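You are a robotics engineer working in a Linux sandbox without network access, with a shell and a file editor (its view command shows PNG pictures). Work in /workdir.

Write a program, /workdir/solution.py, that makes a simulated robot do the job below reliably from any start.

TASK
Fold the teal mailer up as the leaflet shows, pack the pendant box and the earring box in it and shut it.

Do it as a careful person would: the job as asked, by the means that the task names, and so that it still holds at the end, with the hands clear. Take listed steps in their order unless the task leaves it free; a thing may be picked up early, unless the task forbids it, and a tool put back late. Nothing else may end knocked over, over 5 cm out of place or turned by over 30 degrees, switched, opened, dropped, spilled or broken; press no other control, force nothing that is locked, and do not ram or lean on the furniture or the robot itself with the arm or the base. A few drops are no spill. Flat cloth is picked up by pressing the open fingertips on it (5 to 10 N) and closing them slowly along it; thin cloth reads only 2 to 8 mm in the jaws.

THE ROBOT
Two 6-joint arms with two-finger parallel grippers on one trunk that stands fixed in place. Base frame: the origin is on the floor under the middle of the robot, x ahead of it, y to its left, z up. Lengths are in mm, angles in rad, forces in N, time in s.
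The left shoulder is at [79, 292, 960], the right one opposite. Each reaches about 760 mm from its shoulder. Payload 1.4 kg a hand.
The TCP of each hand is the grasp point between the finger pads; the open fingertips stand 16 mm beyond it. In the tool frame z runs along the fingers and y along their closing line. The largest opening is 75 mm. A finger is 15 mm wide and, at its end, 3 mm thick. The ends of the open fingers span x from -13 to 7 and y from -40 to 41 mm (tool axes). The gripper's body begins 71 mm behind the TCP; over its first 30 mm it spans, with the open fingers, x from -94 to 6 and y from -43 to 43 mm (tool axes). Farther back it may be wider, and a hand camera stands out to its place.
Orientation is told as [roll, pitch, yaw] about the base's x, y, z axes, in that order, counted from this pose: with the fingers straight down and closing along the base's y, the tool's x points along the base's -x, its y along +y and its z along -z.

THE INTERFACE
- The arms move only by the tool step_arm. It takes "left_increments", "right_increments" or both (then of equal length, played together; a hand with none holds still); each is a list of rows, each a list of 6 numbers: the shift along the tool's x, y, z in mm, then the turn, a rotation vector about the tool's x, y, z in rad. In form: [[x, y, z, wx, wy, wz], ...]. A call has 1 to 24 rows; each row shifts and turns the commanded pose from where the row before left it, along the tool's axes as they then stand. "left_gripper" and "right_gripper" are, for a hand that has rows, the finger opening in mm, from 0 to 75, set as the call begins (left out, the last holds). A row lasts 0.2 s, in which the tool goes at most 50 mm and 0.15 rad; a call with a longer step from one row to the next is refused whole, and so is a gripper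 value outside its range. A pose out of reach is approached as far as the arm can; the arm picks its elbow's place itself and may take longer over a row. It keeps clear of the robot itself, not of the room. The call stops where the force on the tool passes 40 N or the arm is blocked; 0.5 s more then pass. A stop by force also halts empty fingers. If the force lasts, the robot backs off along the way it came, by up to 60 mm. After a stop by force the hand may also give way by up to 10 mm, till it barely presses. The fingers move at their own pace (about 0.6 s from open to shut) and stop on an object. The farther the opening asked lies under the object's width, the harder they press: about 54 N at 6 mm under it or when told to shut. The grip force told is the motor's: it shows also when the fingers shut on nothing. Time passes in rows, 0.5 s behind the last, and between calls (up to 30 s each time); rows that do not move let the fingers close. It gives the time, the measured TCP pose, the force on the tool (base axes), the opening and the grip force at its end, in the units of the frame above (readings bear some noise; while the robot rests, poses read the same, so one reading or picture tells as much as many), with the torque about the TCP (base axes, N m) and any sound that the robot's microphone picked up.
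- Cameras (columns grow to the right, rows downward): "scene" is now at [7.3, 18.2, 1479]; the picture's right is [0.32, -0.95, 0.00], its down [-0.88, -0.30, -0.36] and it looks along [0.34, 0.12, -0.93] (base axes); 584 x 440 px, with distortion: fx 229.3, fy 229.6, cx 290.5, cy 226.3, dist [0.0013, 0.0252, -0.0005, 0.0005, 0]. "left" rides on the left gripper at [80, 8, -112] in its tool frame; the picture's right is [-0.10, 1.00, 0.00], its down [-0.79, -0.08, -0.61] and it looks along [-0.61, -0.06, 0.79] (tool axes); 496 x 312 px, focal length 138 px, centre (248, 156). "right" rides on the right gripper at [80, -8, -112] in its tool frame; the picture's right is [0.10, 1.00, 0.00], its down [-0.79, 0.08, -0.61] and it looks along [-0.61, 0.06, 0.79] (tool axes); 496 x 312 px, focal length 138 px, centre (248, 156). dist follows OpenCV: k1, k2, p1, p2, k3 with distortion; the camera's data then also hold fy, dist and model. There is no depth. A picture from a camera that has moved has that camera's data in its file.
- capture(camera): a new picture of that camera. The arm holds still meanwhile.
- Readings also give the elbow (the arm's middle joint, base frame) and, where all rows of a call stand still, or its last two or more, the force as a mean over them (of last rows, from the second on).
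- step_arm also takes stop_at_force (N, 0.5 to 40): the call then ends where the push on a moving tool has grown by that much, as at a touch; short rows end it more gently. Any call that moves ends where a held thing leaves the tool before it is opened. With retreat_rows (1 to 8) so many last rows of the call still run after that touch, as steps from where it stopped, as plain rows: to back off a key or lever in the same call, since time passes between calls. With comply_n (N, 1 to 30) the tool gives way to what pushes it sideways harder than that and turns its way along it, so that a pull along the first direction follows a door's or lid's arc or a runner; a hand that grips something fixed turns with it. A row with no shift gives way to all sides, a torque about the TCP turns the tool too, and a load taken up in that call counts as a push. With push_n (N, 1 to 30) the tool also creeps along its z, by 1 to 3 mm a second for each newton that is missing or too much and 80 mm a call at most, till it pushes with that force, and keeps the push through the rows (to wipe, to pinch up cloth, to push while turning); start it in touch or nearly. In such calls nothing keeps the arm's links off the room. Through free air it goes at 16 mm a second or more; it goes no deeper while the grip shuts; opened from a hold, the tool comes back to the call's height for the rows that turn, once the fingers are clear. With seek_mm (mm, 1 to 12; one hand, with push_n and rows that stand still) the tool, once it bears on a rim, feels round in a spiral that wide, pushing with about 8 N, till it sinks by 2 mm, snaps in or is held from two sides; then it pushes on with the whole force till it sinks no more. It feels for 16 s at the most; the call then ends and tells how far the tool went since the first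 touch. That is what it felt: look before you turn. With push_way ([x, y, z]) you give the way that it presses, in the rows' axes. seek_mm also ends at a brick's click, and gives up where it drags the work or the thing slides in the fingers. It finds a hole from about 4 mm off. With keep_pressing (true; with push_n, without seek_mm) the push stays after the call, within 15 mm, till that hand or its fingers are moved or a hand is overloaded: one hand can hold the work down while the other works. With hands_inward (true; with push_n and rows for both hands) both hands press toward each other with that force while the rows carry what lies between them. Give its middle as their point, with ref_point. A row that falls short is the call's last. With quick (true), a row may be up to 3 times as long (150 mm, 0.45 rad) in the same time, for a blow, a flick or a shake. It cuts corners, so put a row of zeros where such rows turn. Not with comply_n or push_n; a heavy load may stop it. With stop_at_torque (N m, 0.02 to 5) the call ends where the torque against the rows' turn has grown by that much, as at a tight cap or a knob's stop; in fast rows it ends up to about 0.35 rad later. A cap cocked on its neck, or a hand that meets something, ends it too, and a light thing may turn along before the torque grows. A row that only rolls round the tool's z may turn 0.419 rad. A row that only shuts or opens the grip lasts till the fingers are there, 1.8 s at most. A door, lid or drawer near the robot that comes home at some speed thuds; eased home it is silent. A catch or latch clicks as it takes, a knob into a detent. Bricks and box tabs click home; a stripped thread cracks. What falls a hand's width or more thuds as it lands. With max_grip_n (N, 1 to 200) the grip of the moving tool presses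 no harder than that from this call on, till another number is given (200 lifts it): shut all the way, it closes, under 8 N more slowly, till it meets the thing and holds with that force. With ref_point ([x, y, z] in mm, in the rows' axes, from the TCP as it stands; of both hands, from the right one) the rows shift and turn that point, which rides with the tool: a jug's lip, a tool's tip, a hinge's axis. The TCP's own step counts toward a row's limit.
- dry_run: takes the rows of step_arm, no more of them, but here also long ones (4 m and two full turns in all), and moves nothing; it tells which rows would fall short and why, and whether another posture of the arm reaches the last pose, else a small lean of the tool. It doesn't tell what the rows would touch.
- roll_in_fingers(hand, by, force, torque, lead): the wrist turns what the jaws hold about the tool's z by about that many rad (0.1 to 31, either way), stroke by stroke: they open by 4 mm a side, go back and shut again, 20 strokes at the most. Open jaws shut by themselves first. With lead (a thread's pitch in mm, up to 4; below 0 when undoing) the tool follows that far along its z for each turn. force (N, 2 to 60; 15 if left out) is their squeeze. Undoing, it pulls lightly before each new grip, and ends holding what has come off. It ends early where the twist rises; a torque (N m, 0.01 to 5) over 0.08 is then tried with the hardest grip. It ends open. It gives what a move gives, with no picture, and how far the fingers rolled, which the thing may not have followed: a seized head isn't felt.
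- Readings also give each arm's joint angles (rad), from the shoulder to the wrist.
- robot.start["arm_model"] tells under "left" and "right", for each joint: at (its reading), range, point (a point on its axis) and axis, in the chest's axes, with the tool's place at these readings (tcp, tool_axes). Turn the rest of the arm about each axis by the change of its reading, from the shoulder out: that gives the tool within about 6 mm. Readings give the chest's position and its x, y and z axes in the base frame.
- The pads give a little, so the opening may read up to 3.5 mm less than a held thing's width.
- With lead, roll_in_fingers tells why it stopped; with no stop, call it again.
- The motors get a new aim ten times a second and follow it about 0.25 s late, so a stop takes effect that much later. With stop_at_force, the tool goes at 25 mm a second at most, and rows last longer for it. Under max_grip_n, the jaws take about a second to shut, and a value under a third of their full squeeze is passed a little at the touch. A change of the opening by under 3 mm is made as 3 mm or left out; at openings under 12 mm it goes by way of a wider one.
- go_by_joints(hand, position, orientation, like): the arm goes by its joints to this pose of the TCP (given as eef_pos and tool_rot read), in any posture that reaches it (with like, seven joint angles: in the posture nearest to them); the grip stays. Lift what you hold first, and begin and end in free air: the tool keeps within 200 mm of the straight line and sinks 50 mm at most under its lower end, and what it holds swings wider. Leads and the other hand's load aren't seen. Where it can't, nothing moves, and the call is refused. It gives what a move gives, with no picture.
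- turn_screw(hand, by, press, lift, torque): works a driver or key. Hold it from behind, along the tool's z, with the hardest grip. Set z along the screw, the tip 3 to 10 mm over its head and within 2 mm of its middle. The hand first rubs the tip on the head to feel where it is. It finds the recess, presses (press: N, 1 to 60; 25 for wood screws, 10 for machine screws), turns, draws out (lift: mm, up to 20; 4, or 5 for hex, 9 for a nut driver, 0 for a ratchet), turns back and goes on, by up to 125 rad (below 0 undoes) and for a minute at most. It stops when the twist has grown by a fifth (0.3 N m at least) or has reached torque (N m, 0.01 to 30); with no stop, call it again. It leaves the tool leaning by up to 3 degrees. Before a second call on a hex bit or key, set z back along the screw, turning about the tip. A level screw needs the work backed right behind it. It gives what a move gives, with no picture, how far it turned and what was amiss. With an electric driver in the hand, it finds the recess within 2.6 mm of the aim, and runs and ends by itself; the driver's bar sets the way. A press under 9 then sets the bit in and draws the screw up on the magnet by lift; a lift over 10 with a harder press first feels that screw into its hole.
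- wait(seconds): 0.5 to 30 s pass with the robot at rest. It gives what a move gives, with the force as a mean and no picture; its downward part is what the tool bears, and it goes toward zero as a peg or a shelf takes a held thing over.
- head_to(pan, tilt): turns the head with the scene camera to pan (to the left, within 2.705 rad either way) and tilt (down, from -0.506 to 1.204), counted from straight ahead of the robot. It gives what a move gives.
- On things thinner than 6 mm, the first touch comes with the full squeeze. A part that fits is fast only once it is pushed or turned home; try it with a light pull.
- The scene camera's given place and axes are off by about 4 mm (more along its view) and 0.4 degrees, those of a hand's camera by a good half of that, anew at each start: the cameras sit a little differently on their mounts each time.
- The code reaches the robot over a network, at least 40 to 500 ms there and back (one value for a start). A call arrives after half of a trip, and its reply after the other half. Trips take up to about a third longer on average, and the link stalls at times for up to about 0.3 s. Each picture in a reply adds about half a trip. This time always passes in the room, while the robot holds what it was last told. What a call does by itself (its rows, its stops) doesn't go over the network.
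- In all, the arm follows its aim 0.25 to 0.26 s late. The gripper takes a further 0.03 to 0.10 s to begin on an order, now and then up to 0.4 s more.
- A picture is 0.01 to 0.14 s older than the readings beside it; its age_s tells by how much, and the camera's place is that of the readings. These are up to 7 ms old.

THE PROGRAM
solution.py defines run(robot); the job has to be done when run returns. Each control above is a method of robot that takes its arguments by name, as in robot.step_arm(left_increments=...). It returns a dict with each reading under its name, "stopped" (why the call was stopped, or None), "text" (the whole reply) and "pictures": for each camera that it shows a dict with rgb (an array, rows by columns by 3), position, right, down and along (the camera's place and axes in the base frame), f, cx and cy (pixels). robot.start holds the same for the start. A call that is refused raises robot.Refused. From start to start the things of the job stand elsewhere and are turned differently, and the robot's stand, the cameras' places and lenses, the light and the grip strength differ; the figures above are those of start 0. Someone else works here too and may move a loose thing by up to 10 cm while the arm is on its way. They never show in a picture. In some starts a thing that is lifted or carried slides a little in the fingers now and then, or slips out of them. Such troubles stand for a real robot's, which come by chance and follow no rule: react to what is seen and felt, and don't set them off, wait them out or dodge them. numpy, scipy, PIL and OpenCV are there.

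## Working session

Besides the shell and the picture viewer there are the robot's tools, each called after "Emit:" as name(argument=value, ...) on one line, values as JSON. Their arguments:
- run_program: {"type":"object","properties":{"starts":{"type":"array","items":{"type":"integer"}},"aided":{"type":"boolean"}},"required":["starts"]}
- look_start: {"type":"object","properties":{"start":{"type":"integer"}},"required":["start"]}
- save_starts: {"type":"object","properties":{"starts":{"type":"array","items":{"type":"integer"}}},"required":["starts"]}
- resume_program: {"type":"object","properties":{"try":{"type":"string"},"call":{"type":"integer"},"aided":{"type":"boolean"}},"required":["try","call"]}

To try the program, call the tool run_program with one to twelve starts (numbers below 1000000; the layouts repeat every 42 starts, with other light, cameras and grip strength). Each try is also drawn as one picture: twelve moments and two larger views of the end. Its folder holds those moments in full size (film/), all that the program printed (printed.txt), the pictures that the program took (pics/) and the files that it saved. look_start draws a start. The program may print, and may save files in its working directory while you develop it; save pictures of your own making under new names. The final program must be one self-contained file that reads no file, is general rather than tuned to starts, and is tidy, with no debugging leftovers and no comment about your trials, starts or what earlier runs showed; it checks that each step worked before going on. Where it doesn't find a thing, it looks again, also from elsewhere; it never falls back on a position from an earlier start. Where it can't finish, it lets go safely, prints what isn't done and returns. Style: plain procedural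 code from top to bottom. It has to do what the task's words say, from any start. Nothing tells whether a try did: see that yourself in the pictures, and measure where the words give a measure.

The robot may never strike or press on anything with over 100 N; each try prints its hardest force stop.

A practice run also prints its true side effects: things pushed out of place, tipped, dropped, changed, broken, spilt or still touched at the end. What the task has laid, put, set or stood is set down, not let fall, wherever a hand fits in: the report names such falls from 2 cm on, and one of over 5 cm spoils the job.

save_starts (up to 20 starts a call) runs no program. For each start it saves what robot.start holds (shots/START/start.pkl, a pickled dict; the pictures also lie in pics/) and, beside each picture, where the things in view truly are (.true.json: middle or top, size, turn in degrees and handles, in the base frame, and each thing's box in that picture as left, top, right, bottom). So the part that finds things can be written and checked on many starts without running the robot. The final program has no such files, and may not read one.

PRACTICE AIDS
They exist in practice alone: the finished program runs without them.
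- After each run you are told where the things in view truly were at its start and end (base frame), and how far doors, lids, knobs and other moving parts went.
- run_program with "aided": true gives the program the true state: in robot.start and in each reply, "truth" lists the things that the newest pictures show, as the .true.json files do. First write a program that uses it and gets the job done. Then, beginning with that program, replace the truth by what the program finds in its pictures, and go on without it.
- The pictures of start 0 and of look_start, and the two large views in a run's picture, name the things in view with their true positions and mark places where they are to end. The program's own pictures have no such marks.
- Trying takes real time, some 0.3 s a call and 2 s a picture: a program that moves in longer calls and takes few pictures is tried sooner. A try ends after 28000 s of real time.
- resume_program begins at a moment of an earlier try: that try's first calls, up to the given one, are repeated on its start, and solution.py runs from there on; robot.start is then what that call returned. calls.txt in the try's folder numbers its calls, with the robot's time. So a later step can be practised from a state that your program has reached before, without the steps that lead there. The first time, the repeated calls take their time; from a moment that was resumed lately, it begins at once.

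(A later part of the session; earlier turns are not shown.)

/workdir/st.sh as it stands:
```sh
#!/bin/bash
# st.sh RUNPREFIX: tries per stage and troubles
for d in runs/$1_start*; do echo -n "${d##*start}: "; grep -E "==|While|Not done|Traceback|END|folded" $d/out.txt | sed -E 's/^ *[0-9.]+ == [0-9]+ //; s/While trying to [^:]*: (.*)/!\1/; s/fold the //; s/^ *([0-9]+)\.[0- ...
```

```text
truly, parts that move: teal mailer left outer wall turns from 90 (shut) to 0 (open) degrees: -0 at the start, -0.2 to 93.2 on the way, 89.6 at the end; teal mailer left back ear turns from 90 (shut) to 0 (open) degrees: 0 at the start, -66.9 to 151 on the way, 89.5 at the end; teal mailer left wall top turns from 90 (shut) to 0 (open) degrees: -0 at the start, -0.6 to 87 on the way, 80.2 at the end; teal mailer back wall turns from 90 (shut) to 0 (open) degrees: -0 at the start, -0.1 to 159.2 on the way, 91.1 at the end; teal mailer left inner wall turns from 90 (shut) to 0 (open) degrees: -0 at the start, -0 to 109.8 on the way, 99 at the end; teal mailer left front ear turns from 90 (shut) to 0 (open) degrees: -0 at the start, -71 to 152 on the way, 89.5 at the end; teal mailer left lid wing turns from 90 (shut) to 0 (open) degrees: 0 at the start, -27.5 to 151.9 on the way, 89.1 at the end; teal mailer front wall turns from 90 (shut) to 0 (open) degrees: 0 at the start, 0 to 158.9 on the way, 89.3 at the end

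start 107: the program ran to its end; ended at 1599 s after 794 calls; force stops 0; side effects: none; picture: runs/084_start107/film.png
truly, at the start (base frame, mm): teal mailer middle [398.0, 44.0, 741.0], turned -64.0 degrees; pendant box middle [700.0, -108.0, 762.0], turned 169.0 degrees; teal mailer inside top [402.0, 46.0, 743.0], turned -64.0 degrees; earring box middle [679.0, -195.0, 761.0], turned 169.0 degrees; teal mailer left front ear middle [275.0, 109.0, 741.0], turned to -0.0 degrees (shut 90.0, open 0.0); teal mailer left outer wall middle [343.0, 156.0, 741.0], turned to -0.0 degrees (shut 90.0, open 0.0); teal mailer left wall top middle [327.0, 187.0, 741.0], turned to -0.0 degrees (shut 90.0, open 0.0); teal mailer front wall middle [324.0, 7.0, 741.0], turned to 0.0 degrees (shut 90.0, open 0.0); teal mailer left inner wall middle [312.0, 218.0, 741.0], turned to -0.0 degrees (shut 90.0, open 0.0); teal mailer left back ear middle [421.0, 181.0, 741.0], turned to 0.0 degrees (shut 90.0, open 0.0); teal mailer back wall middle [473.0, 81.0, 741.0], turned to -0.0 degrees (shut 90.0, open 0.0); teal mailer right front ear middle [376.0, -93.0, 741.0], turned to -0.0 degrees (shut 90.0, open 0.0); teal mailer left lid wing middle [499.0, 212.0, 741.0], turned to 0.0 degrees (shut 90.0, open 0.0); teal mailer right outer wall middle [454.0, -68.0, 741.0], turned to -0.0 degrees (shut 90.0, open 0.0); teal mailer lid middle [546.0, 118.0, 741.0], turned to -0.0 degrees (shut 90.0, open 0.0); teal mailer right back ear middle [522.0, -20.0, 741.0], turned to 0.0 degrees (shut 90.0, open 0.0)
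truly, at the end (base frame, mm): teal mailer left wall top middle [436.0, 147.0, 805.0], turned to 78.2 degrees (shut 90.0, open 0.0); teal mailer left outer wall middle [435.0, 151.0, 773.0], turned to 89.7 degrees (shut 90.0, open 0.0); teal mailer lid middle [442.0, 58.0, 803.0], turned to 91.1 degrees (shut 90.0, open 0.0); teal mailer front wall middle [390.0, 54.0, 773.0], turned to 89.3 degrees (shut 90.0, open 0.0); teal mailer right wall top middle [448.0, -32.0, 805.0], turned to 82.2 degrees (shut 90.0, open 0.0); mailer leaflet middle [611.0, 465.0, 873.0], turned -39.0 degrees; teal mailer right inner wall middle [448.0, -29.0, 775.0], turned to 97.1 degrees (shut 90.0, open 0.0)
truly, parts that move: teal mailer left front ear turns from 90 (shut) to 0 (open) degrees: -0 at the start, -49.2 to 154 on the way, 89.5 at the end; teal mailer left outer wall turns from 90 (shut) to 0 (open) degrees: -0 at the start, -0.4 to 90.8 on the way, 89.7 at the end; teal mailer left wall top turns from 90 (shut) to 0 (open) degrees: -0 at the start, -0.8 to 88.9 on the way, 78.2 at the end; teal mailer front wall turns from 90 (shut) to 0 (open) degrees: 0 at the start, 0 to 152.3 on the way, 89.3 at the end; teal mailer left inner wall turns from 90 (shut) to 0 (open) degrees: -0 at the start, -0 to 110.4 on the way, 101 at the end; teal mailer left back ear turns from 90 (shut) to 0 (open) degrees: 0 at the start, -34 to 147.2 on the way, 89.5 at the end; teal mailer back wall turns from 90 (shut) to 0 (open) degrees: -0 at the start, -0.1 to 150.4 on the way, 91.1 at the end; teal mailer right front ear turns from 90 (shut) to 0 (open) degrees: -0 at the start, -49.2 to 151.3 on the way, 89.4 at the end

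start 109: the program ran to its end; ended at 1842 s after 955 calls; force stops 0; side effects: none; picture: runs/084_start109/film.png
truly, at the start (base frame, mm): teal mailer middle [305.0, 92.0, 741.0], turned -75.0 degrees; pendant box middle [485.0, -141.0, 762.0], turned -91.0 degrees; teal mailer inside top [309.0, 93.0, 743.0], turned -75.0 degrees; earring box middle [575.0, -148.0, 761.0], turned -91.0 degrees; teal mailer left back ear middle [353.0, 222.0, 741.0], turned to 0.0 degrees (shut 90.0, open 0.0); teal mailer back wall middle [385.0, 114.0, 741.0], turned to -0.0 degrees (shut 90.0, open 0.0); teal mailer left outer wall middle [271.0, 212.0, 741.0], turned to -0.0 degrees (shut 90.0, open 0.0); teal mailer left lid wing middle [435.0, 237.0, 741.0], turned to 0.0 degrees (shut 90.0, open 0.0); teal mailer left wall top middle [262.0, 246.0, 741.0], turned to -0.0 degrees (shut 90.0, open 0.0); teal mailer lid middle [463.0, 135.0, 741.0], turned to -0.0 degrees (shut 90.0, open 0.0); teal mailer left inner wall middle [253.0, 278.0, 741.0], turned to -0.0 degrees (shut 90.0, open 0.0); teal mailer left front ear middle [196.0, 178.0, 741.0], turned to -0.0 degrees (shut 90.0, open 0.0); teal mailer front wall middle [225.0, 70.0, 741.0], turned to 0.0 degrees (shut 90.0, open 0.0); teal mailer right back ear middle [413.0, 5.0, 741.0], turned to 0.0 degrees (shut 90.0, open 0.0); teal mailer tuck flap middle [538.0, 156.0, 741.0], turned to -0.0 degrees (shut 90.0, open 0.0); teal mailer right lid wing middle [491.0, 34.0, 741.0], turned to 0.0 degrees (shut 90.0, open 0.0)
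truly, at the end (base frame, mm): teal mailer middle [360.0, 59.0, 741.0], turned -81.0 degrees; pendant box middle [352.0, 91.0, 753.0], turned -172.0 degrees; teal mailer inside top [364.0, 60.0, 743.0], turned -81.0 degrees; earring box middle [363.0, 26.0, 752.0], turned -83.0 degrees; teal mailer left lid wing middle [404.0, 172.0, 854.0], turned to -4.8 degrees (shut 90.0, open 0.0); teal mailer left wall top middle [346.0, 148.0, 806.0], turned to 72.0 degrees (shut 90.0, open 0.0); teal mailer left outer wall middle [346.0, 152.0, 773.0], turned to 89.8 degrees (shut 90.0, open 0.0); teal mailer left inner wall middle [347.0, 145.0, 776.0], turned to 107.0 degrees (shut 90.0, open 0.0); teal mailer tuck flap middle [427.0, 69.0, 931.0], turned to 0.0 degrees (shut 90.0, open 0.0); teal mailer lid middle [418.0, 68.0, 854.0], turned to -4.8 degrees (shut 90.0, open 0.0); teal mailer right lid wing middle [434.0, -36.0, 854.0], turned to -0.9 degrees (shut 90.0, open 0.0); teal mailer front wall middle [308.0, 51.0, 773.0], turned to 88.9 degrees (shut 90.0, open 0.0); teal mailer right wall top middle [373.0, -30.0, 805.0], turned to 78.7 degrees (shut 90.0, open 0.0); teal mailer back wall middle [412.0, 67.0, 773.0], turned to 88.2 degrees (shut 90.0, open 0.0); mailer leaflet middle [617.0, 371.0, 873.0], turned -51.0 degrees; teal mailer right outer wall middle [374.0, -33.0, 773.0], turned to 89.6 degrees (shut 90.0, open 0.0)
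truly, parts that move: teal mailer left back ear turns from 90 (shut) to 0 (open) degrees: 0 at the start, -63.6 to 150.9 on the way, 89.5 at the end; teal mailer back wall turns from 90 (shut) to 0 (open) degrees: -0 at the start, -0.1 to 158.3 on the way, 88.2 at the end; teal mailer left outer wall turns from 90 (shut) to 0 (open) degrees: -0 at the start, -0.4 to 93.4 on the way, 89.8 at the end; teal mailer left lid wing turns from 90 (shut) to 0 (open) degrees: 0 at the start, -28.4 to 48.5 on the way, -4.8 at the end; teal mailer left wall top turns from 90 (shut) to 0 (open) degrees: -0 at the start, -2.9 to 77.5 on the way, 72 at the end; teal mailer lid turns from 90 (shut) to 0 (open) degrees: -0 at the start, -16.9 to 7.8 on the way, -4.8 at the end; teal mailer left inner wall turns from 90 (shut) to 0 (open) degrees: -0 at the start, -0.1 to 110.2 on the way, 107 at the end; teal mailer left front ear turns from 90 (shut) to 0 (open) degrees: -0 at the start, -77.4 to 152.3 on the way, 89.5 at the end

start 111: the program ran to its end; ended at 1723 s after 1126 calls; force stops 3, the hardest at 47 N; side effects: none; picture: runs/084_start111/film.png
truly, at the start (base frame, mm): teal mailer middle [492.0, 124.0, 741.0], turned -7.0 degrees; pendant box middle [725.0, -145.0, 762.0], turned 7.0 degrees; teal mailer inside top [492.0, 128.0, 743.0], turned -7.0 degrees; earring box middle [719.0, -55.0, 761.0], turned 7.0 degrees; teal mailer left back ear middle [389.0, 218.0, 741.0], turned to 0.0 degrees (shut 90.0, open 0.0); teal mailer left wall top middle [333.0, 143.0, 741.0], turned to -0.0 degrees (shut 90.0, open 0.0); teal mailer left inner wall middle [299.0, 147.0, 741.0], turned to -0.0 degrees (shut 90.0, open 0.0); teal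 mailer left outer wall middle [367.0, 139.0, 741.0], turned to -0.0 degrees (shut 90.0, open 0.0); teal mailer left lid wing middle [407.0, 300.0, 741.0], turned to 0.0 degrees (shut 90.0, open 0.0); teal mailer left front ear middle [370.0, 56.0, 741.0], turned to -0.0 degrees (shut 90.0, open 0.0); teal mailer back wall middle [501.0, 207.0, 741.0], turned to -0.0 degrees (shut 90.0, open 0.0); teal mailer lid middle [511.0, 287.0, 741.0], turned to -0.0 degrees (shut 90.0, open 0.0); teal mailer front wall middle [482.0, 42.0, 741.0], turned to 0.0 degrees (shut 90.0, open 0.0); teal mailer tuck flap middle [520.0, 364.0, 741.0], turned to -0.0 degrees (shut 90.0, open 0.0); teal mailer right back ear middle [613.0, 192.0, 741.0], turned to 0.0 degrees (shut 90.0, open 0.0); teal mailer right lid wing middle [615.0, 275.0, 741.0], turned to 0.0 degrees (shut 90.0, open 0.0)
truly, at the end (base frame, mm): teal mailer middle [439.0, 23.0, 741.0], turned -76.0 degrees; pendant box middle [725.0, -145.0, 762.0], turned 7.0 degrees; teal mailer inside top [443.0, 24.0, 743.0], turned -76.0 degrees; earring box middle [719.0, -55.0, 761.0], turned 7.0 degrees; teal mailer left lid wing middle [481.0, 142.0, 853.0], turned to -4.1 degrees (shut 90.0, open 0.0); teal mailer left inner wall middle [413.0, 124.0, 808.0], turned to 71.8 degrees (shut 90.0, open 0.0); teal mailer left outer wall middle [411.0, 132.0, 766.0], turned to 51.3 degrees (shut 90.0, open 0.0); teal mailer left front ear middle [388.0, 104.0, 772.0], turned to 86.1 degrees (shut 90.0, open 0.0); teal mailer left back ear middle [448.0, 121.0, 774.0], turned to 83.4 degrees (shut 90.0, open 0.0); teal mailer right inner wall middle [487.0, -164.0, 748.0], turned to 11.0 degrees (shut 90.0, open 0.0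); teal mailer tuck flap middle [518.0, 43.0, 930.0], turned to -0.0 degrees (shut 90.0, open 0.0); teal mailer right front ear middle [434.0, -75.0, 772.0], turned to 82.0 degrees (shut 90.0, open 0.0); teal mailer right wall top middle [479.0, -132.0, 742.0], turned to 0.9 degrees (shut 90.0, open 0.0); teal mailer lid middle [505.0, 40.0, 853.0], turned to -1.3 degrees (shut 90.0, open 0.0); teal mailer right outer wall middle [470.0, -98.0, 741.0], turned to -0.0 degrees (shut 90.0, open 0.0); teal mailer right lid wing middle [532.0, -62.0, 853.0], turned to 0.2 degrees (shut 90.0, open 0.0)
truly, parts that move: teal mailer left back ear turns from 90 (shut) to 0 (open) degrees: 0 at the start, -18.8 to 152.6 on the way, 83.4 at the end; teal mailer left wall top turns from 90 (shut) to 0 (open) degrees: -0 at the start, -0 to 78.8 on the way, 36.8 at the end; teal mailer left inner wall turns from 90 (shut) to 0 (open) degrees: -0 at the start, -0.2 to 120.9 on the way, 71.8 at the end; teal mailer left outer wall turns from 90 (shut) to 0 (open) degrees: -0 at the start, -0.2 to 92.1 on the way, 51.3 at the end; teal mailer left lid wing turns from 90 (shut) to 0 (open) degrees: 0 at the start, -27.7 to 44.3 on the way, -4.1 at the end; teal mailer left front ear turns from 90 (shut) to 0 (open) degrees: -0 at the start, -75.5 to 149.1 on the way, 86.1 at the end; teal mailer back wall turns from 90 (shut) to 0 (open) degrees: -0 at the start, -0.3 to 144.8 on the way, 81.8 at the end; teal mailer lid turns from 90 (shut) to 0 (open) degrees: -0 at the start, -1.6 to 7.1 on the way, -1.3 at the end

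start 116: the program ran to its end; ended at 1853 s after 921 calls; force stops 0; side effects: none; picture: runs/084_start116/film.png
truly, at the start (base frame, mm): teal mailer middle [280.0, 71.0, 741.0], turned -44.0 degrees; pendant box middle [604.0, -146.0, 762.0], turned 58.0 degrees; teal mailer inside top [282.0, 74.0, 743.0], turned -44.0 degrees; earring box middle [530.0, -95.0, 761.0], turned 58.0 degrees; teal mailer back wall middle [338.0, 131.0, 741.0], turned to -0.0 degrees (shut 90.0, open 0.0); teal mailer left back ear middle [255.0, 208.0, 741.0], turned to 0.0 degrees (shut 90.0, open 0.0); teal mailer left outer wall middle [190.0, 158.0, 741.0], turned to -0.0 degrees (shut 90.0, open 0.0); teal mailer lid middle [394.0, 189.0, 741.0], turned to -0.0 degrees (shut 90.0, open 0.0); teal mailer left lid wing middle [318.0, 262.0, 741.0], turned to 0.0 degrees (shut 90.0, open 0.0); teal mailer left wall top middle [165.0, 182.0, 741.0], turned to -0.0 degrees (shut 90.0, open 0.0); teal mailer front wall middle [222.0, 12.0, 741.0], turned to 0.0 degrees (shut 90.0, open 0.0); teal mailer right back ear middle [417.0, 52.0, 741.0], turned to 0.0 degrees (shut 90.0, open 0.0); teal mailer left front ear middle [142.0, 91.0, 741.0], turned to -0.0 degrees (shut 90.0, open 0.0); teal mailer left inner wall middle [140.0, 206.0, 741.0], turned to -0.0 degrees (shut 90.0, open 0.0); teal mailer right outer wall middle [370.0, -16.0, 741.0], turned to -0.0 degrees (shut 90.0, open 0.0); teal mailer right lid wing middle [469.0, 116.0, 741.0], turned to 0.0 degrees (shut 90.0, open 0.0)
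truly, at the end (base frame, mm): teal mailer left wall top middle [366.0, 119.0, 805.0], turned to 77.3 degrees (shut 90.0, open 0.0); teal mailer left outer wall middle [365.0, 122.0, 773.0], turned to 89.7 degrees (shut 90.0, open 0.0); teal mailer left inner wall middle [368.0, 115.0, 775.0], turned to 101.9 degrees (shut 90.0, open 0.0); mailer leaflet middle [590.0, 417.0, 873.0], turned -40.0 degrees; teal mailer lid middle [405.0, 37.0, 804.0], turned to 88.9 degrees (shut 90.0, open 0.0); teal mailer right wall top middle [444.0, -44.0, 805.0], turned to 80.0 degrees (shut 90.0, open 0.0); teal mailer back wall middle [451.0, 59.0, 773.0], turned to 91.1 degrees (shut 90.0, open 0.0); teal mailer tuck flap middle [361.0, 16.0, 776.0], turned to 90.7 degrees (shut 90.0, open 0.0); teal mailer front wall middle [358.0, 15.0, 773.0], turned to 89.3 degrees (shut 90.0, open 0.0); teal mailer right outer wall middle [445.0, -47.0, 773.0], turned to 89.6 degrees (shut 90.0, open 0.0); teal mailer right lid wing middle [440.0, -35.0, 781.0], turned to 94.4 degrees (shut 90.0, open 0.0); order board middle [567.0, -121.0, 746.0], turned 55.0 degrees
truly, parts that move: teal mailer back wall turns from 90 (shut) to 0 (open) degrees: -0 at the start, -0.1 to 152.4 on the way, 91.1 at the end; teal mailer left back ear turns from 90 (shut) to 0 (open) degrees: 0 at the start, -43.5 to 144.4 on the way, 89.5 at the end; teal mailer left outer wall turns from 90 (shut) to 0 (open) degrees: -0 at the start, -2.7 to 91.2 on the way, 89.7 at the end; teal mailer lid turns from 90 (shut) to 0 (open) degrees: -0 at the start, -9.8 to 88.9 on the way, 88.9 at the end; teal mailer left lid wing turns from 90 (shut) to 0 (open) degrees: 0 at the start, -28.1 to 157 on the way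, 89 at the end; teal mailer left wall top turns from 90 (shut) to 0 (open) degrees: -0 at the start, -0.9 to 81.6 on the way, 77.3 at the end; teal mailer front wall turns from 90 (shut) to 0 (open) degrees: 0 at the start, 0 to 160.4 on the way, 89.3 at the end; teal mailer right back ear turns from 90 (shut) to 0 (open) degrees: 0 at the start, -43.5 to 161.4 on the way, 89.5 at the end

start 121: the program ran to its end; ended at 1858 s after 1050 calls; force stops 1, the hardest at 44 N; side effects: none; picture: runs/084_start121/film.png
truly, at the start (base frame, mm): teal mailer middle [380.0, 134.0, 741.0], turned -12.0 degrees; pendant box middle [635.0, -24.0, 762.0], turned 120.0 degrees; teal mailer inside top [381.0, 138.0, 743.0], turned -12.0 degrees; earring box middle [555.0, -64.0, 761.0], turned 120.0 degrees; teal mailer left outer wall middle [258.0, 161.0, 741.0], turned to -0.0 degrees (shut 90.0, open 0.0); teal mailer left front ear middle [253.0, 79.0, 741.0], turned to -0.0 degrees (shut 90.0, open 0.0); teal mailer left wall top middle [224.0, 169.0, 741.0], turned to -0.0 degrees (shut 90.0, open 0.0); teal mailer left back ear middle [287.0, 238.0, 741.0], turned to 0.0 degrees (shut 90.0, open 0.0); teal mailer front wall middle [362.0, 54.0, 741.0], turned to 0.0 degrees (shut 90.0, open 0.0); teal mailer left inner wall middle [191.0, 176.0, 741.0], turned to -0.0 degrees (shut 90.0, open 0.0); teal mailer back wall middle [398.0, 216.0, 741.0], turned to -0.0 degrees (shut 90.0, open 0.0); teal mailer left lid wing middle [312.0, 317.0, 741.0], turned to 0.0 degrees (shut 90.0, open 0.0); teal mailer lid middle [415.0, 295.0, 741.0], turned to -0.0 degrees (shut 90.0, open 0.0); teal mailer right outer wall middle [502.0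, 108.0, 741.0], turned to -0.0 degrees (shut 90.0, open 0.0); teal mailer right front ear middle [473.0, 31.0, 741.0], turned to -0.0 degrees (shut 90.0, open 0.0); teal mailer right back ear middle [507.0, 190.0, 741.0], turned to 0.0 degrees (shut 90.0, open 0.0)
truly, at the end (base frame, mm): teal mailer middle [397.0, 105.0, 741.0], turned -82.0 degrees; pendant box middle [639.0, -40.0, 762.0], turned 134.0 degrees; teal mailer inside top [401.0, 106.0, 743.0], turned -82.0 degrees; earring box middle [571.0, -97.0, 761.0], turned 133.0 degrees; teal mailer left lid wing middle [438.0, 217.0, 854.0], turned to -3.6 degrees (shut 90.0, open 0.0); teal mailer left wall top middle [384.0, 195.0, 805.0], turned to 81.5 degrees (shut 90.0, open 0.0); teal mailer tuck flap middle [455.0, 114.0, 932.0], turned to -1.2 degrees (shut 90.0, open 0.0); teal mailer left outer wall middle [383.0, 198.0, 773.0], turned to 89.6 degrees (shut 90.0, open 0.0); teal mailer left inner wall middle [384.0, 191.0, 775.0], turned to 97.8 degrees (shut 90.0, open 0.0); teal mailer lid middle [451.0, 113.0, 854.0], turned to -0.9 degrees (shut 90.0, open 0.0); teal mailer front wall middle [346.0, 98.0, 773.0], turned to 89.4 degrees (shut 90.0, open 0.0); teal mailer back wall middle [449.0, 113.0, 773.0], turned to 88.6 degrees (shut 90.0, open 0.0); teal mailer right lid wing middle [467.0, 9.0, 854.0], turned to -1.4 degrees (shut 90.0, open 0.0); teal mailer right wall top middle [416.0, -26.0, 794.0], turned to 37.1 degrees (shut 90.0, open 0.0); teal mailer right inner wall middle [412.0, 3.0, 807.0], turned to 72.8 degrees (shut 90.0, open 0.0); teal mailer right front ear middle [381.0, 11.0, 772.0], turned to 86.6 degrees (shut 90.0, open 0.0)
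truly, parts that move: teal mailer left outer wall turns from 90 (shut) to 0 (open) degrees: -0 at the start, -0.2 to 90.8 on the way, 89.6 at the end; teal mailer left front ear turns from 90 (shut) to 0 (open) degrees: -0 at the start, -32 to 166 on the way, 89.4 at the end; teal mailer left wall top turns from 90 (shut) to 0 (open) degrees: -0 at the start, -0 to 92.1 on the way, 81.5 at the end; teal mailer left back ear turns from 90 (shut) to 0 (open) degrees: 0 at the start, -75.4 to 143.8 on the way, 89.4 at the end; teal mailer front wall turns from 90 (shut) to 0 (open) degrees: 0 at the start, 0 to 147.5 on the way, 89.4 at the end; teal mailer left inner wall turns from 90 (shut) to 0 (open) degrees: -0 at the start, -0.1 to 110.1 on the way, 97.8 at the end; teal mailer back wall turns from 90 (shut) to 0 (open) degrees: -0 at the start, -0.2 to 161.7 on the way, 88.6 at the end; teal mailer left lid wing turns from 90 (shut) to 0 (open) degrees: 0 at the start, -28.5 to 50.8 on the way, -3.6 at the end

start 123: the program ran to its end; ended at 1625 s after 943 calls; force stops 0; side effects: none; picture: runs/084_start123/film.png
truly, at the start (base frame, mm): teal mailer middle [416.0, 74.0, 741.0], turned -62.0 degrees; pendant box middle [714.0, -33.0, 762.0], turned 119.0 degrees; teal mailer inside top [420.0, 76.0, 743.0], turned -62.0 degrees; earring box middle [634.0, -73.0, 761.0], turned 119.0 degrees; teal mailer left front ear middle [291.0, 134.0, 741.0], turned to -0.0 degrees (shut 90.0, open 0.0); teal mailer left outer wall middle [357.0, 184.0, 741.0], turned to -0.0 degrees (shut 90.0, open 0.0); teal mailer front wall middle [344.0, 34.0, 741.0], turned to 0.0 degrees (shut 90.0, open 0.0); teal mailer left wall top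 middle [340.0, 214.0, 741.0], turned to -0.0 degrees (shut 90.0, open 0.0); teal mailer left inner wall middle [324.0, 244.0, 741.0], turned to -0.0 degrees (shut 90.0, open 0.0); teal mailer right front ear middle [398.0, -64.0, 741.0], turned to -0.0 degrees (shut 90.0, open 0.0); teal mailer left back ear middle [435.0, 211.0, 741.0], turned to 0.0 degrees (shut 90.0, open 0.0); teal mailer back wall middle [490.0, 113.0, 741.0], turned to -0.0 degrees (shut 90.0, open 0.0); teal mailer right outer wall middle [476.0, -36.0, 741.0], turned to -0.0 degrees (shut 90.0, open 0.0); teal mailer right wall top middle [493.0, -67.0, 741.0], turned to -0.0 degrees (shut 90.0, open 0.0); teal mailer right inner wall middle [509.0, -97.0, 741.0], turned to -0.0 degrees (shut 90.0, open 0.0); teal mailer left lid wing middle [511.0, 244.0, 741.0], turned to 0.0 degrees (shut 90.0, open 0.0)
truly, at the end (base frame, mm): teal mailer left wall top middle [379.0, 142.0, 805.0], turned to 76.7 degrees (shut 90.0, open 0.0); teal mailer left outer wall middle [377.0, 145.0, 773.0], turned to 89.7 degrees (shut 90.0, open 0.0); teal mailer left inner wall middle [381.0, 139.0, 775.0], turned to 102.5 degrees (shut 90.0, open 0.0); teal mailer lid middle [427.0, 66.0, 802.0], turned to 91.5 degrees (shut 90.0, open 0.0); teal mailer back wall middle [470.0, 92.0, 773.0], turned to 91.2 degrees (shut 90.0, open 0.0); mailer leaflet middle [596.0, 464.0, 873.0], turned -38.0 degrees; teal mailer front wall middle [383.0, 38.0, 773.0], turned to 89.2 degrees (shut 90.0, open 0.0); teal mailer right wall top middle [475.0, -11.0, 805.0], turned to 80.3 degrees (shut 90.0, open 0.0); teal mailer right outer wall middle [477.0, -14.0, 773.0], turned to 89.6 degrees (shut 90.0, open 0.0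); teal mailer right lid wing middle [472.0, -4.0, 779.0], turned to 89.1 degrees (shut 90.0, open 0.0); teal mailer right inner wall middle [473.0, -8.0, 775.0], turned to 99.0 degrees (shut 90.0, open 0.0)
truly, parts that move: teal mailer left front ear turns from 90 (shut) to 0 (open) degrees: -0 at the start, -68.2 to 146.6 on the way, 89.5 at the end; teal mailer left outer wall turns from 90 (shut) to 0 (open) degrees: -0 at the start, -2 to 91 on the way, 89.7 at the end; teal mailer front wall turns from 90 (shut) to 0 (open) degrees: 0 at the start, 0 to 158.1 on the way, 89.2 at the end; teal mailer left wall top turns from 90 (shut) to 0 (open) degrees: -0 at the start, -0.6 to 80.3 on the way, 76.7 at the end; teal mailer left inner wall turns from 90 (shut) to 0 (open) degrees: -0 at the start, -0 to 110.7 on the way, 102.5 at the end; teal mailer right front ear turns from 90 (shut) to 0 (open) degrees: -0 at the start, -68.2 to 150.6 on the way, 89.5 at the end; teal mailer left back ear turns from 90 (shut) to 0 (open) degrees: 0 at the start, -59.8 to 151.1 on the way, 89.5 at the end; teal mailer back wall turns from 90 (shut) to 0 (open) degrees: -0 at the start, -0.1 to 157.4 on the way, 91.2 at the end
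```

```bash
cd /workdir; ./st.sh 084 400; grep -h END runs/084_*/out.txt | tr '\n' ';'; cat runs/084_start98/out.txt | cut -c1-200 | head -12
```

```text
101: fmab sb*2 riw liw llw fw*3 bw*2 fllw st*2 lbe lfe rbe rfe !no_free_way_for rfe rlw*2 !a_pose_was_out_ rlw rrw*2 fb pb !a_hand_met_some pb*2 tf llw rlw sl Tmifpas thc END1789
107: fmab sb riw liw llw*2 fw*3 bw*3 fllw st*2 lbe lfe rbe rfe rlw*2 rrw*2 fb pb*3 tf llw rlw sl Tmifpas thc END1596
109: fmab sb !row_1_steps_far sb*2 riw liw llw fw*4 bw*2 fllw st*2 lbe*2 lfe rbe*2 rfe rlw*3 rrw*2 fb pb*2 tf NOTDONE thc END1840
111: fmab sb*3 riw liw llw fw*4 !a_hand_met_some fw*2 bw*2 fllw st*2 lbe lfe rbe rfe rlw*4 !a_hand_met_some rlw !a_hand_met_some rlw*5 NOTDONE thc END1722
116: fmab sb*2 riw liw llw fw*3 bw*2 fllw !no_room_for_lef fllw st*2 lbe*2 lfe rbe rfe rlw*2 rrw*2 fb pb*2 tf llw rlw sl Tmifpas thc END1850
121: fmab sb*3 riw liw llw fw*3 !a_hand_met_some fw bw*3 fllw st*3 lbe lfe rbe rfe rlw*2 rrw*7 NOTDONE thc END1856
123: fmab sb*2 riw liw llw*2 fw*3 bw*2 fllw st*2 lbe*2 lfe rbe rfe rlw*2 rrw*2 fb pb*3 !pendant_box_was pb*3 tf llw rlw sl*2 Tmifpas thc END1624
85: fmab sb*2 riw*2 liw*2 llw fw*5 bw*3 fllw st*2 lbe lfe rbe rfe rlw*10 NOTDONE thc END1654
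86: fmab sb*2 riw liw llw fw*5 bw*2 !a_hand_met_some bw fllw st*2 lbe !mailer_has_been lbe lfe rbe rfe rlw*2 rrw*2 fb pb*2 tf llw rlw sl Tmifpas thc END1867
92: fmab sb*2 riw liw llw fw*4 bw*3 fllw st*2 lbe*4 lfe rbe*2 rfe rlw*2 rrw frlw !hands_cannot_ge frlw !hands_cannot_ge frlw !hands_cannot_ge !a_hand_met_some rrw frlw !hands_cannot_ge frlw !hands_cannot_ge frlw !hands_cannot_ge !a_hand_met_some rrw frlw !hands_cannot_ge frlw !hands_cannot_ge frlw NOTDONE thc END1833
95: fmab sb*2 riw liw llw fw*3 bw*3 !a_hand_met_some bw fllw st*2 lbe lfe rbe rfe rlw*2 rrw*2 fb pb*2 tf llw rlw sl Tmifpas thc END1721
98: fmab !no_room_for_rig fmab !no_room_for_rig fmab !no_room_for_rig NOTDONE !a_pose_was_out_*2 thc !no_room_for_rig thc !no_room_for_rig END130
1789.7 END real 3815 cpu 503;1596.7 END real 3134 cpu 389;1840.3 END real 3925 cpu 569;1722.8 END real 3315 cpu 345;1850.8 END real 4257 cpu 725;1856.9 END real 4402 cpu 634;1624.9 END real 3771 cpu 586;1654.2 END real 3241 cpu 305;1867.8 END real 4393 cpu 713;1833.7 END real 4386 cpu 1022;1721.5 END real 3916 cpu 583; 130.7 END real 164 cpu 21;   0.0 == 0 find the mailer and the boxes
  21.2 room [ 309.8 -199.4] [  1.    0.2 271.8] [-402.9  341.9   40. ] [0.8 2.5 3.6 4.3 4.2] ('leaflet', array([671.6, 364.6, 838.6])) ('board', array([ 590.3, -186.8,  746. ])) ('pendant box', array(
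While trying to find the mailer and the boxes: no room for the right hand at its goal.
  33.4   look 238/246 at 362,-5,741,-28 t0 off [-2.   7.2  0.3] 
  52.0   look 240/264  off [-4.6  6.9  0.3] 
  52.0 == 24 find the mailer and the boxes
While trying to find the mailer and the boxes: no room for the right hand at its goal.
  72.4 == 36 find the mailer and the boxes
While trying to find the mailer and the boxes: no room for the right hand at its goal.
Not done: could not find the mailer and the boxes, nor go on to the steps after it.
  85.0 stopped: None ['left hand out of reach, approached as far as the arm can: row 6 (row 6: the arm would meet the other arm; short by 11.0 mm and 0.052 rad)'] [3.6, -0.8, 2.1] [-2.0, -3.6, -1.7]
While trying to take the hands clear: a pose was out of reach.
```

```bash
cd /workdir; ls; wc -l kin.py model.py motion.py vision.py things.py ops.py pack.py main.py dev.py; cat st.sh g.sh tr.sh v.sh fs.sh b.sh
```

```text
__pycache__
b.sh
cal0.py
calls.sh
colfit.py
corners.pkl
crop.py
dev.py
embed.py
fake.py
fit0.py
fs.sh
g.sh
grid
kin.py
lib.py
logpics.py
logv.py
main.py
mk.sh
model.py
mont.py
motion.py
off.py
old
ops.py
out.sh
outs.sh
pack.py
pics
plot.py
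prim.py
rooms.pkl
rp.py
runs
shots
show.sh
solution.py
spheres.npy
st.sh
start0
state.py
things.py
tmp
tr.sh
util.py
v.sh
vision.py
vt.py
w.sh
x0.py
x1.py
x2.py
x3.py
   114 kin.py
   206 model.py
   241 motion.py
   337 vision.py
   101 things.py
   834 ops.py
   221 pack.py
   291 main.py
   133 dev.py
  2478 total
#!/bin/bash
# st.sh RUNPREFIX: tries per stage and troubles
for d in runs/$1_start*; do echo -n "${d##*start}: "; grep -E "==|While|Not done|Traceback|END|folded" $d/out.txt | sed -E 's/^ *[0-9.]+ == [0-9]+ //; s/While trying to [^:]*: (.*)/!\1/; s/fold the //; s/^ *([0-9]+)\.[0-9] END.*/END\1/; s/the //g; s/ within reach//; s/^Not done.*/NOTDONE/' | awk '{ if ($0 ~ /^!/) {o=substr($0,1,16); gsub(/ /,"_",o)} else if (NF>1) {o=""; for(i=1;i<=NF;i++) o=o substr($i,1,1)} else o=$0; if (o==p) n++; else {if (p!="") printf "%s%s ", p, (n>1?"*" n:""); p=o; n=1} } END {printf "%s\n", p}' | cut -c1-${2:-330}; done
#!/bin/bash
# g.sh run "stage" seconds [width] [nth]: log from the nth start of a stage
t=$(awk -v p="$2" -v n=${5:-1} '$0 ~ "== .*" p {if (++k==n) {print int($1); exit}}' runs/$1/out.txt)
echo "--- $1"; X=${X:-SOUND} ./v.sh $1 $t $((t+$3)) 400 | grep -v -E '^[0-9.]+ look [0-9/]+ *$' | sed -E 's/ off \[[^]]*\]//; s/\(the readings.*//; s/; the commanded.*//' | cut -c1-${4:-150}
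#!/bin/bash
# tr.sh run key...: true values of these creases over the stages
r=$1; shift
awk -v keys="$*" 'BEGIN{n=split(keys,K," "); for(i=1;i<=n;i++)k[K[i]]=1} /==/{s=""; for(i=4;i<=NF;i++) if($i!="the") s=s substr($i,1,1); st=s; next} /^While/{printf "! "} /peek|look/{o=""; for(i=1;i<NF;i++){if($i=="WRONG")break; if($i in k)o=o $i ($1=="peek"?"^":"=") $(i+1) " "} if(o!=""){ if(st!=last){printf "[%s] ", st; last=st}; printf "%s", o}} END{print ""}' runs/$r/out.txt
#!/bin/bash
# v.sh run from to [width]: log between two clock times, without the chatter
awk -v a=$2 -v b=$3 '{t=($1+0>0)?$1+0:t} t>=a && t<=b' runs/$1/out.txt | grep -v -E "${X:-SOUND|squeezed|seating|shutting|room}" | sed -E 's/ +/ /g; s/^ ([0-9]+)\.[0-9]/\1/' | cut -c1-${4:-170}
#!/bin/bash
grep -v '^ *[0-9.]* *\(pin\|push\|got\|squee\|seat\|shutting\|lever\|==\|fork\|bite\|clamp\|down\)' tmp/f$1.txt | cut -c8-150 | sed -e 's/^plan //' -e 's/ work//' | awk '{printf "%s | ", $0} END {print ""}'
#!/bin/bash
cd /workdir; ./mk.sh kin.py model.py motion.py vision.py things.py ops.py pack.py main.py dev.py "$@"
```

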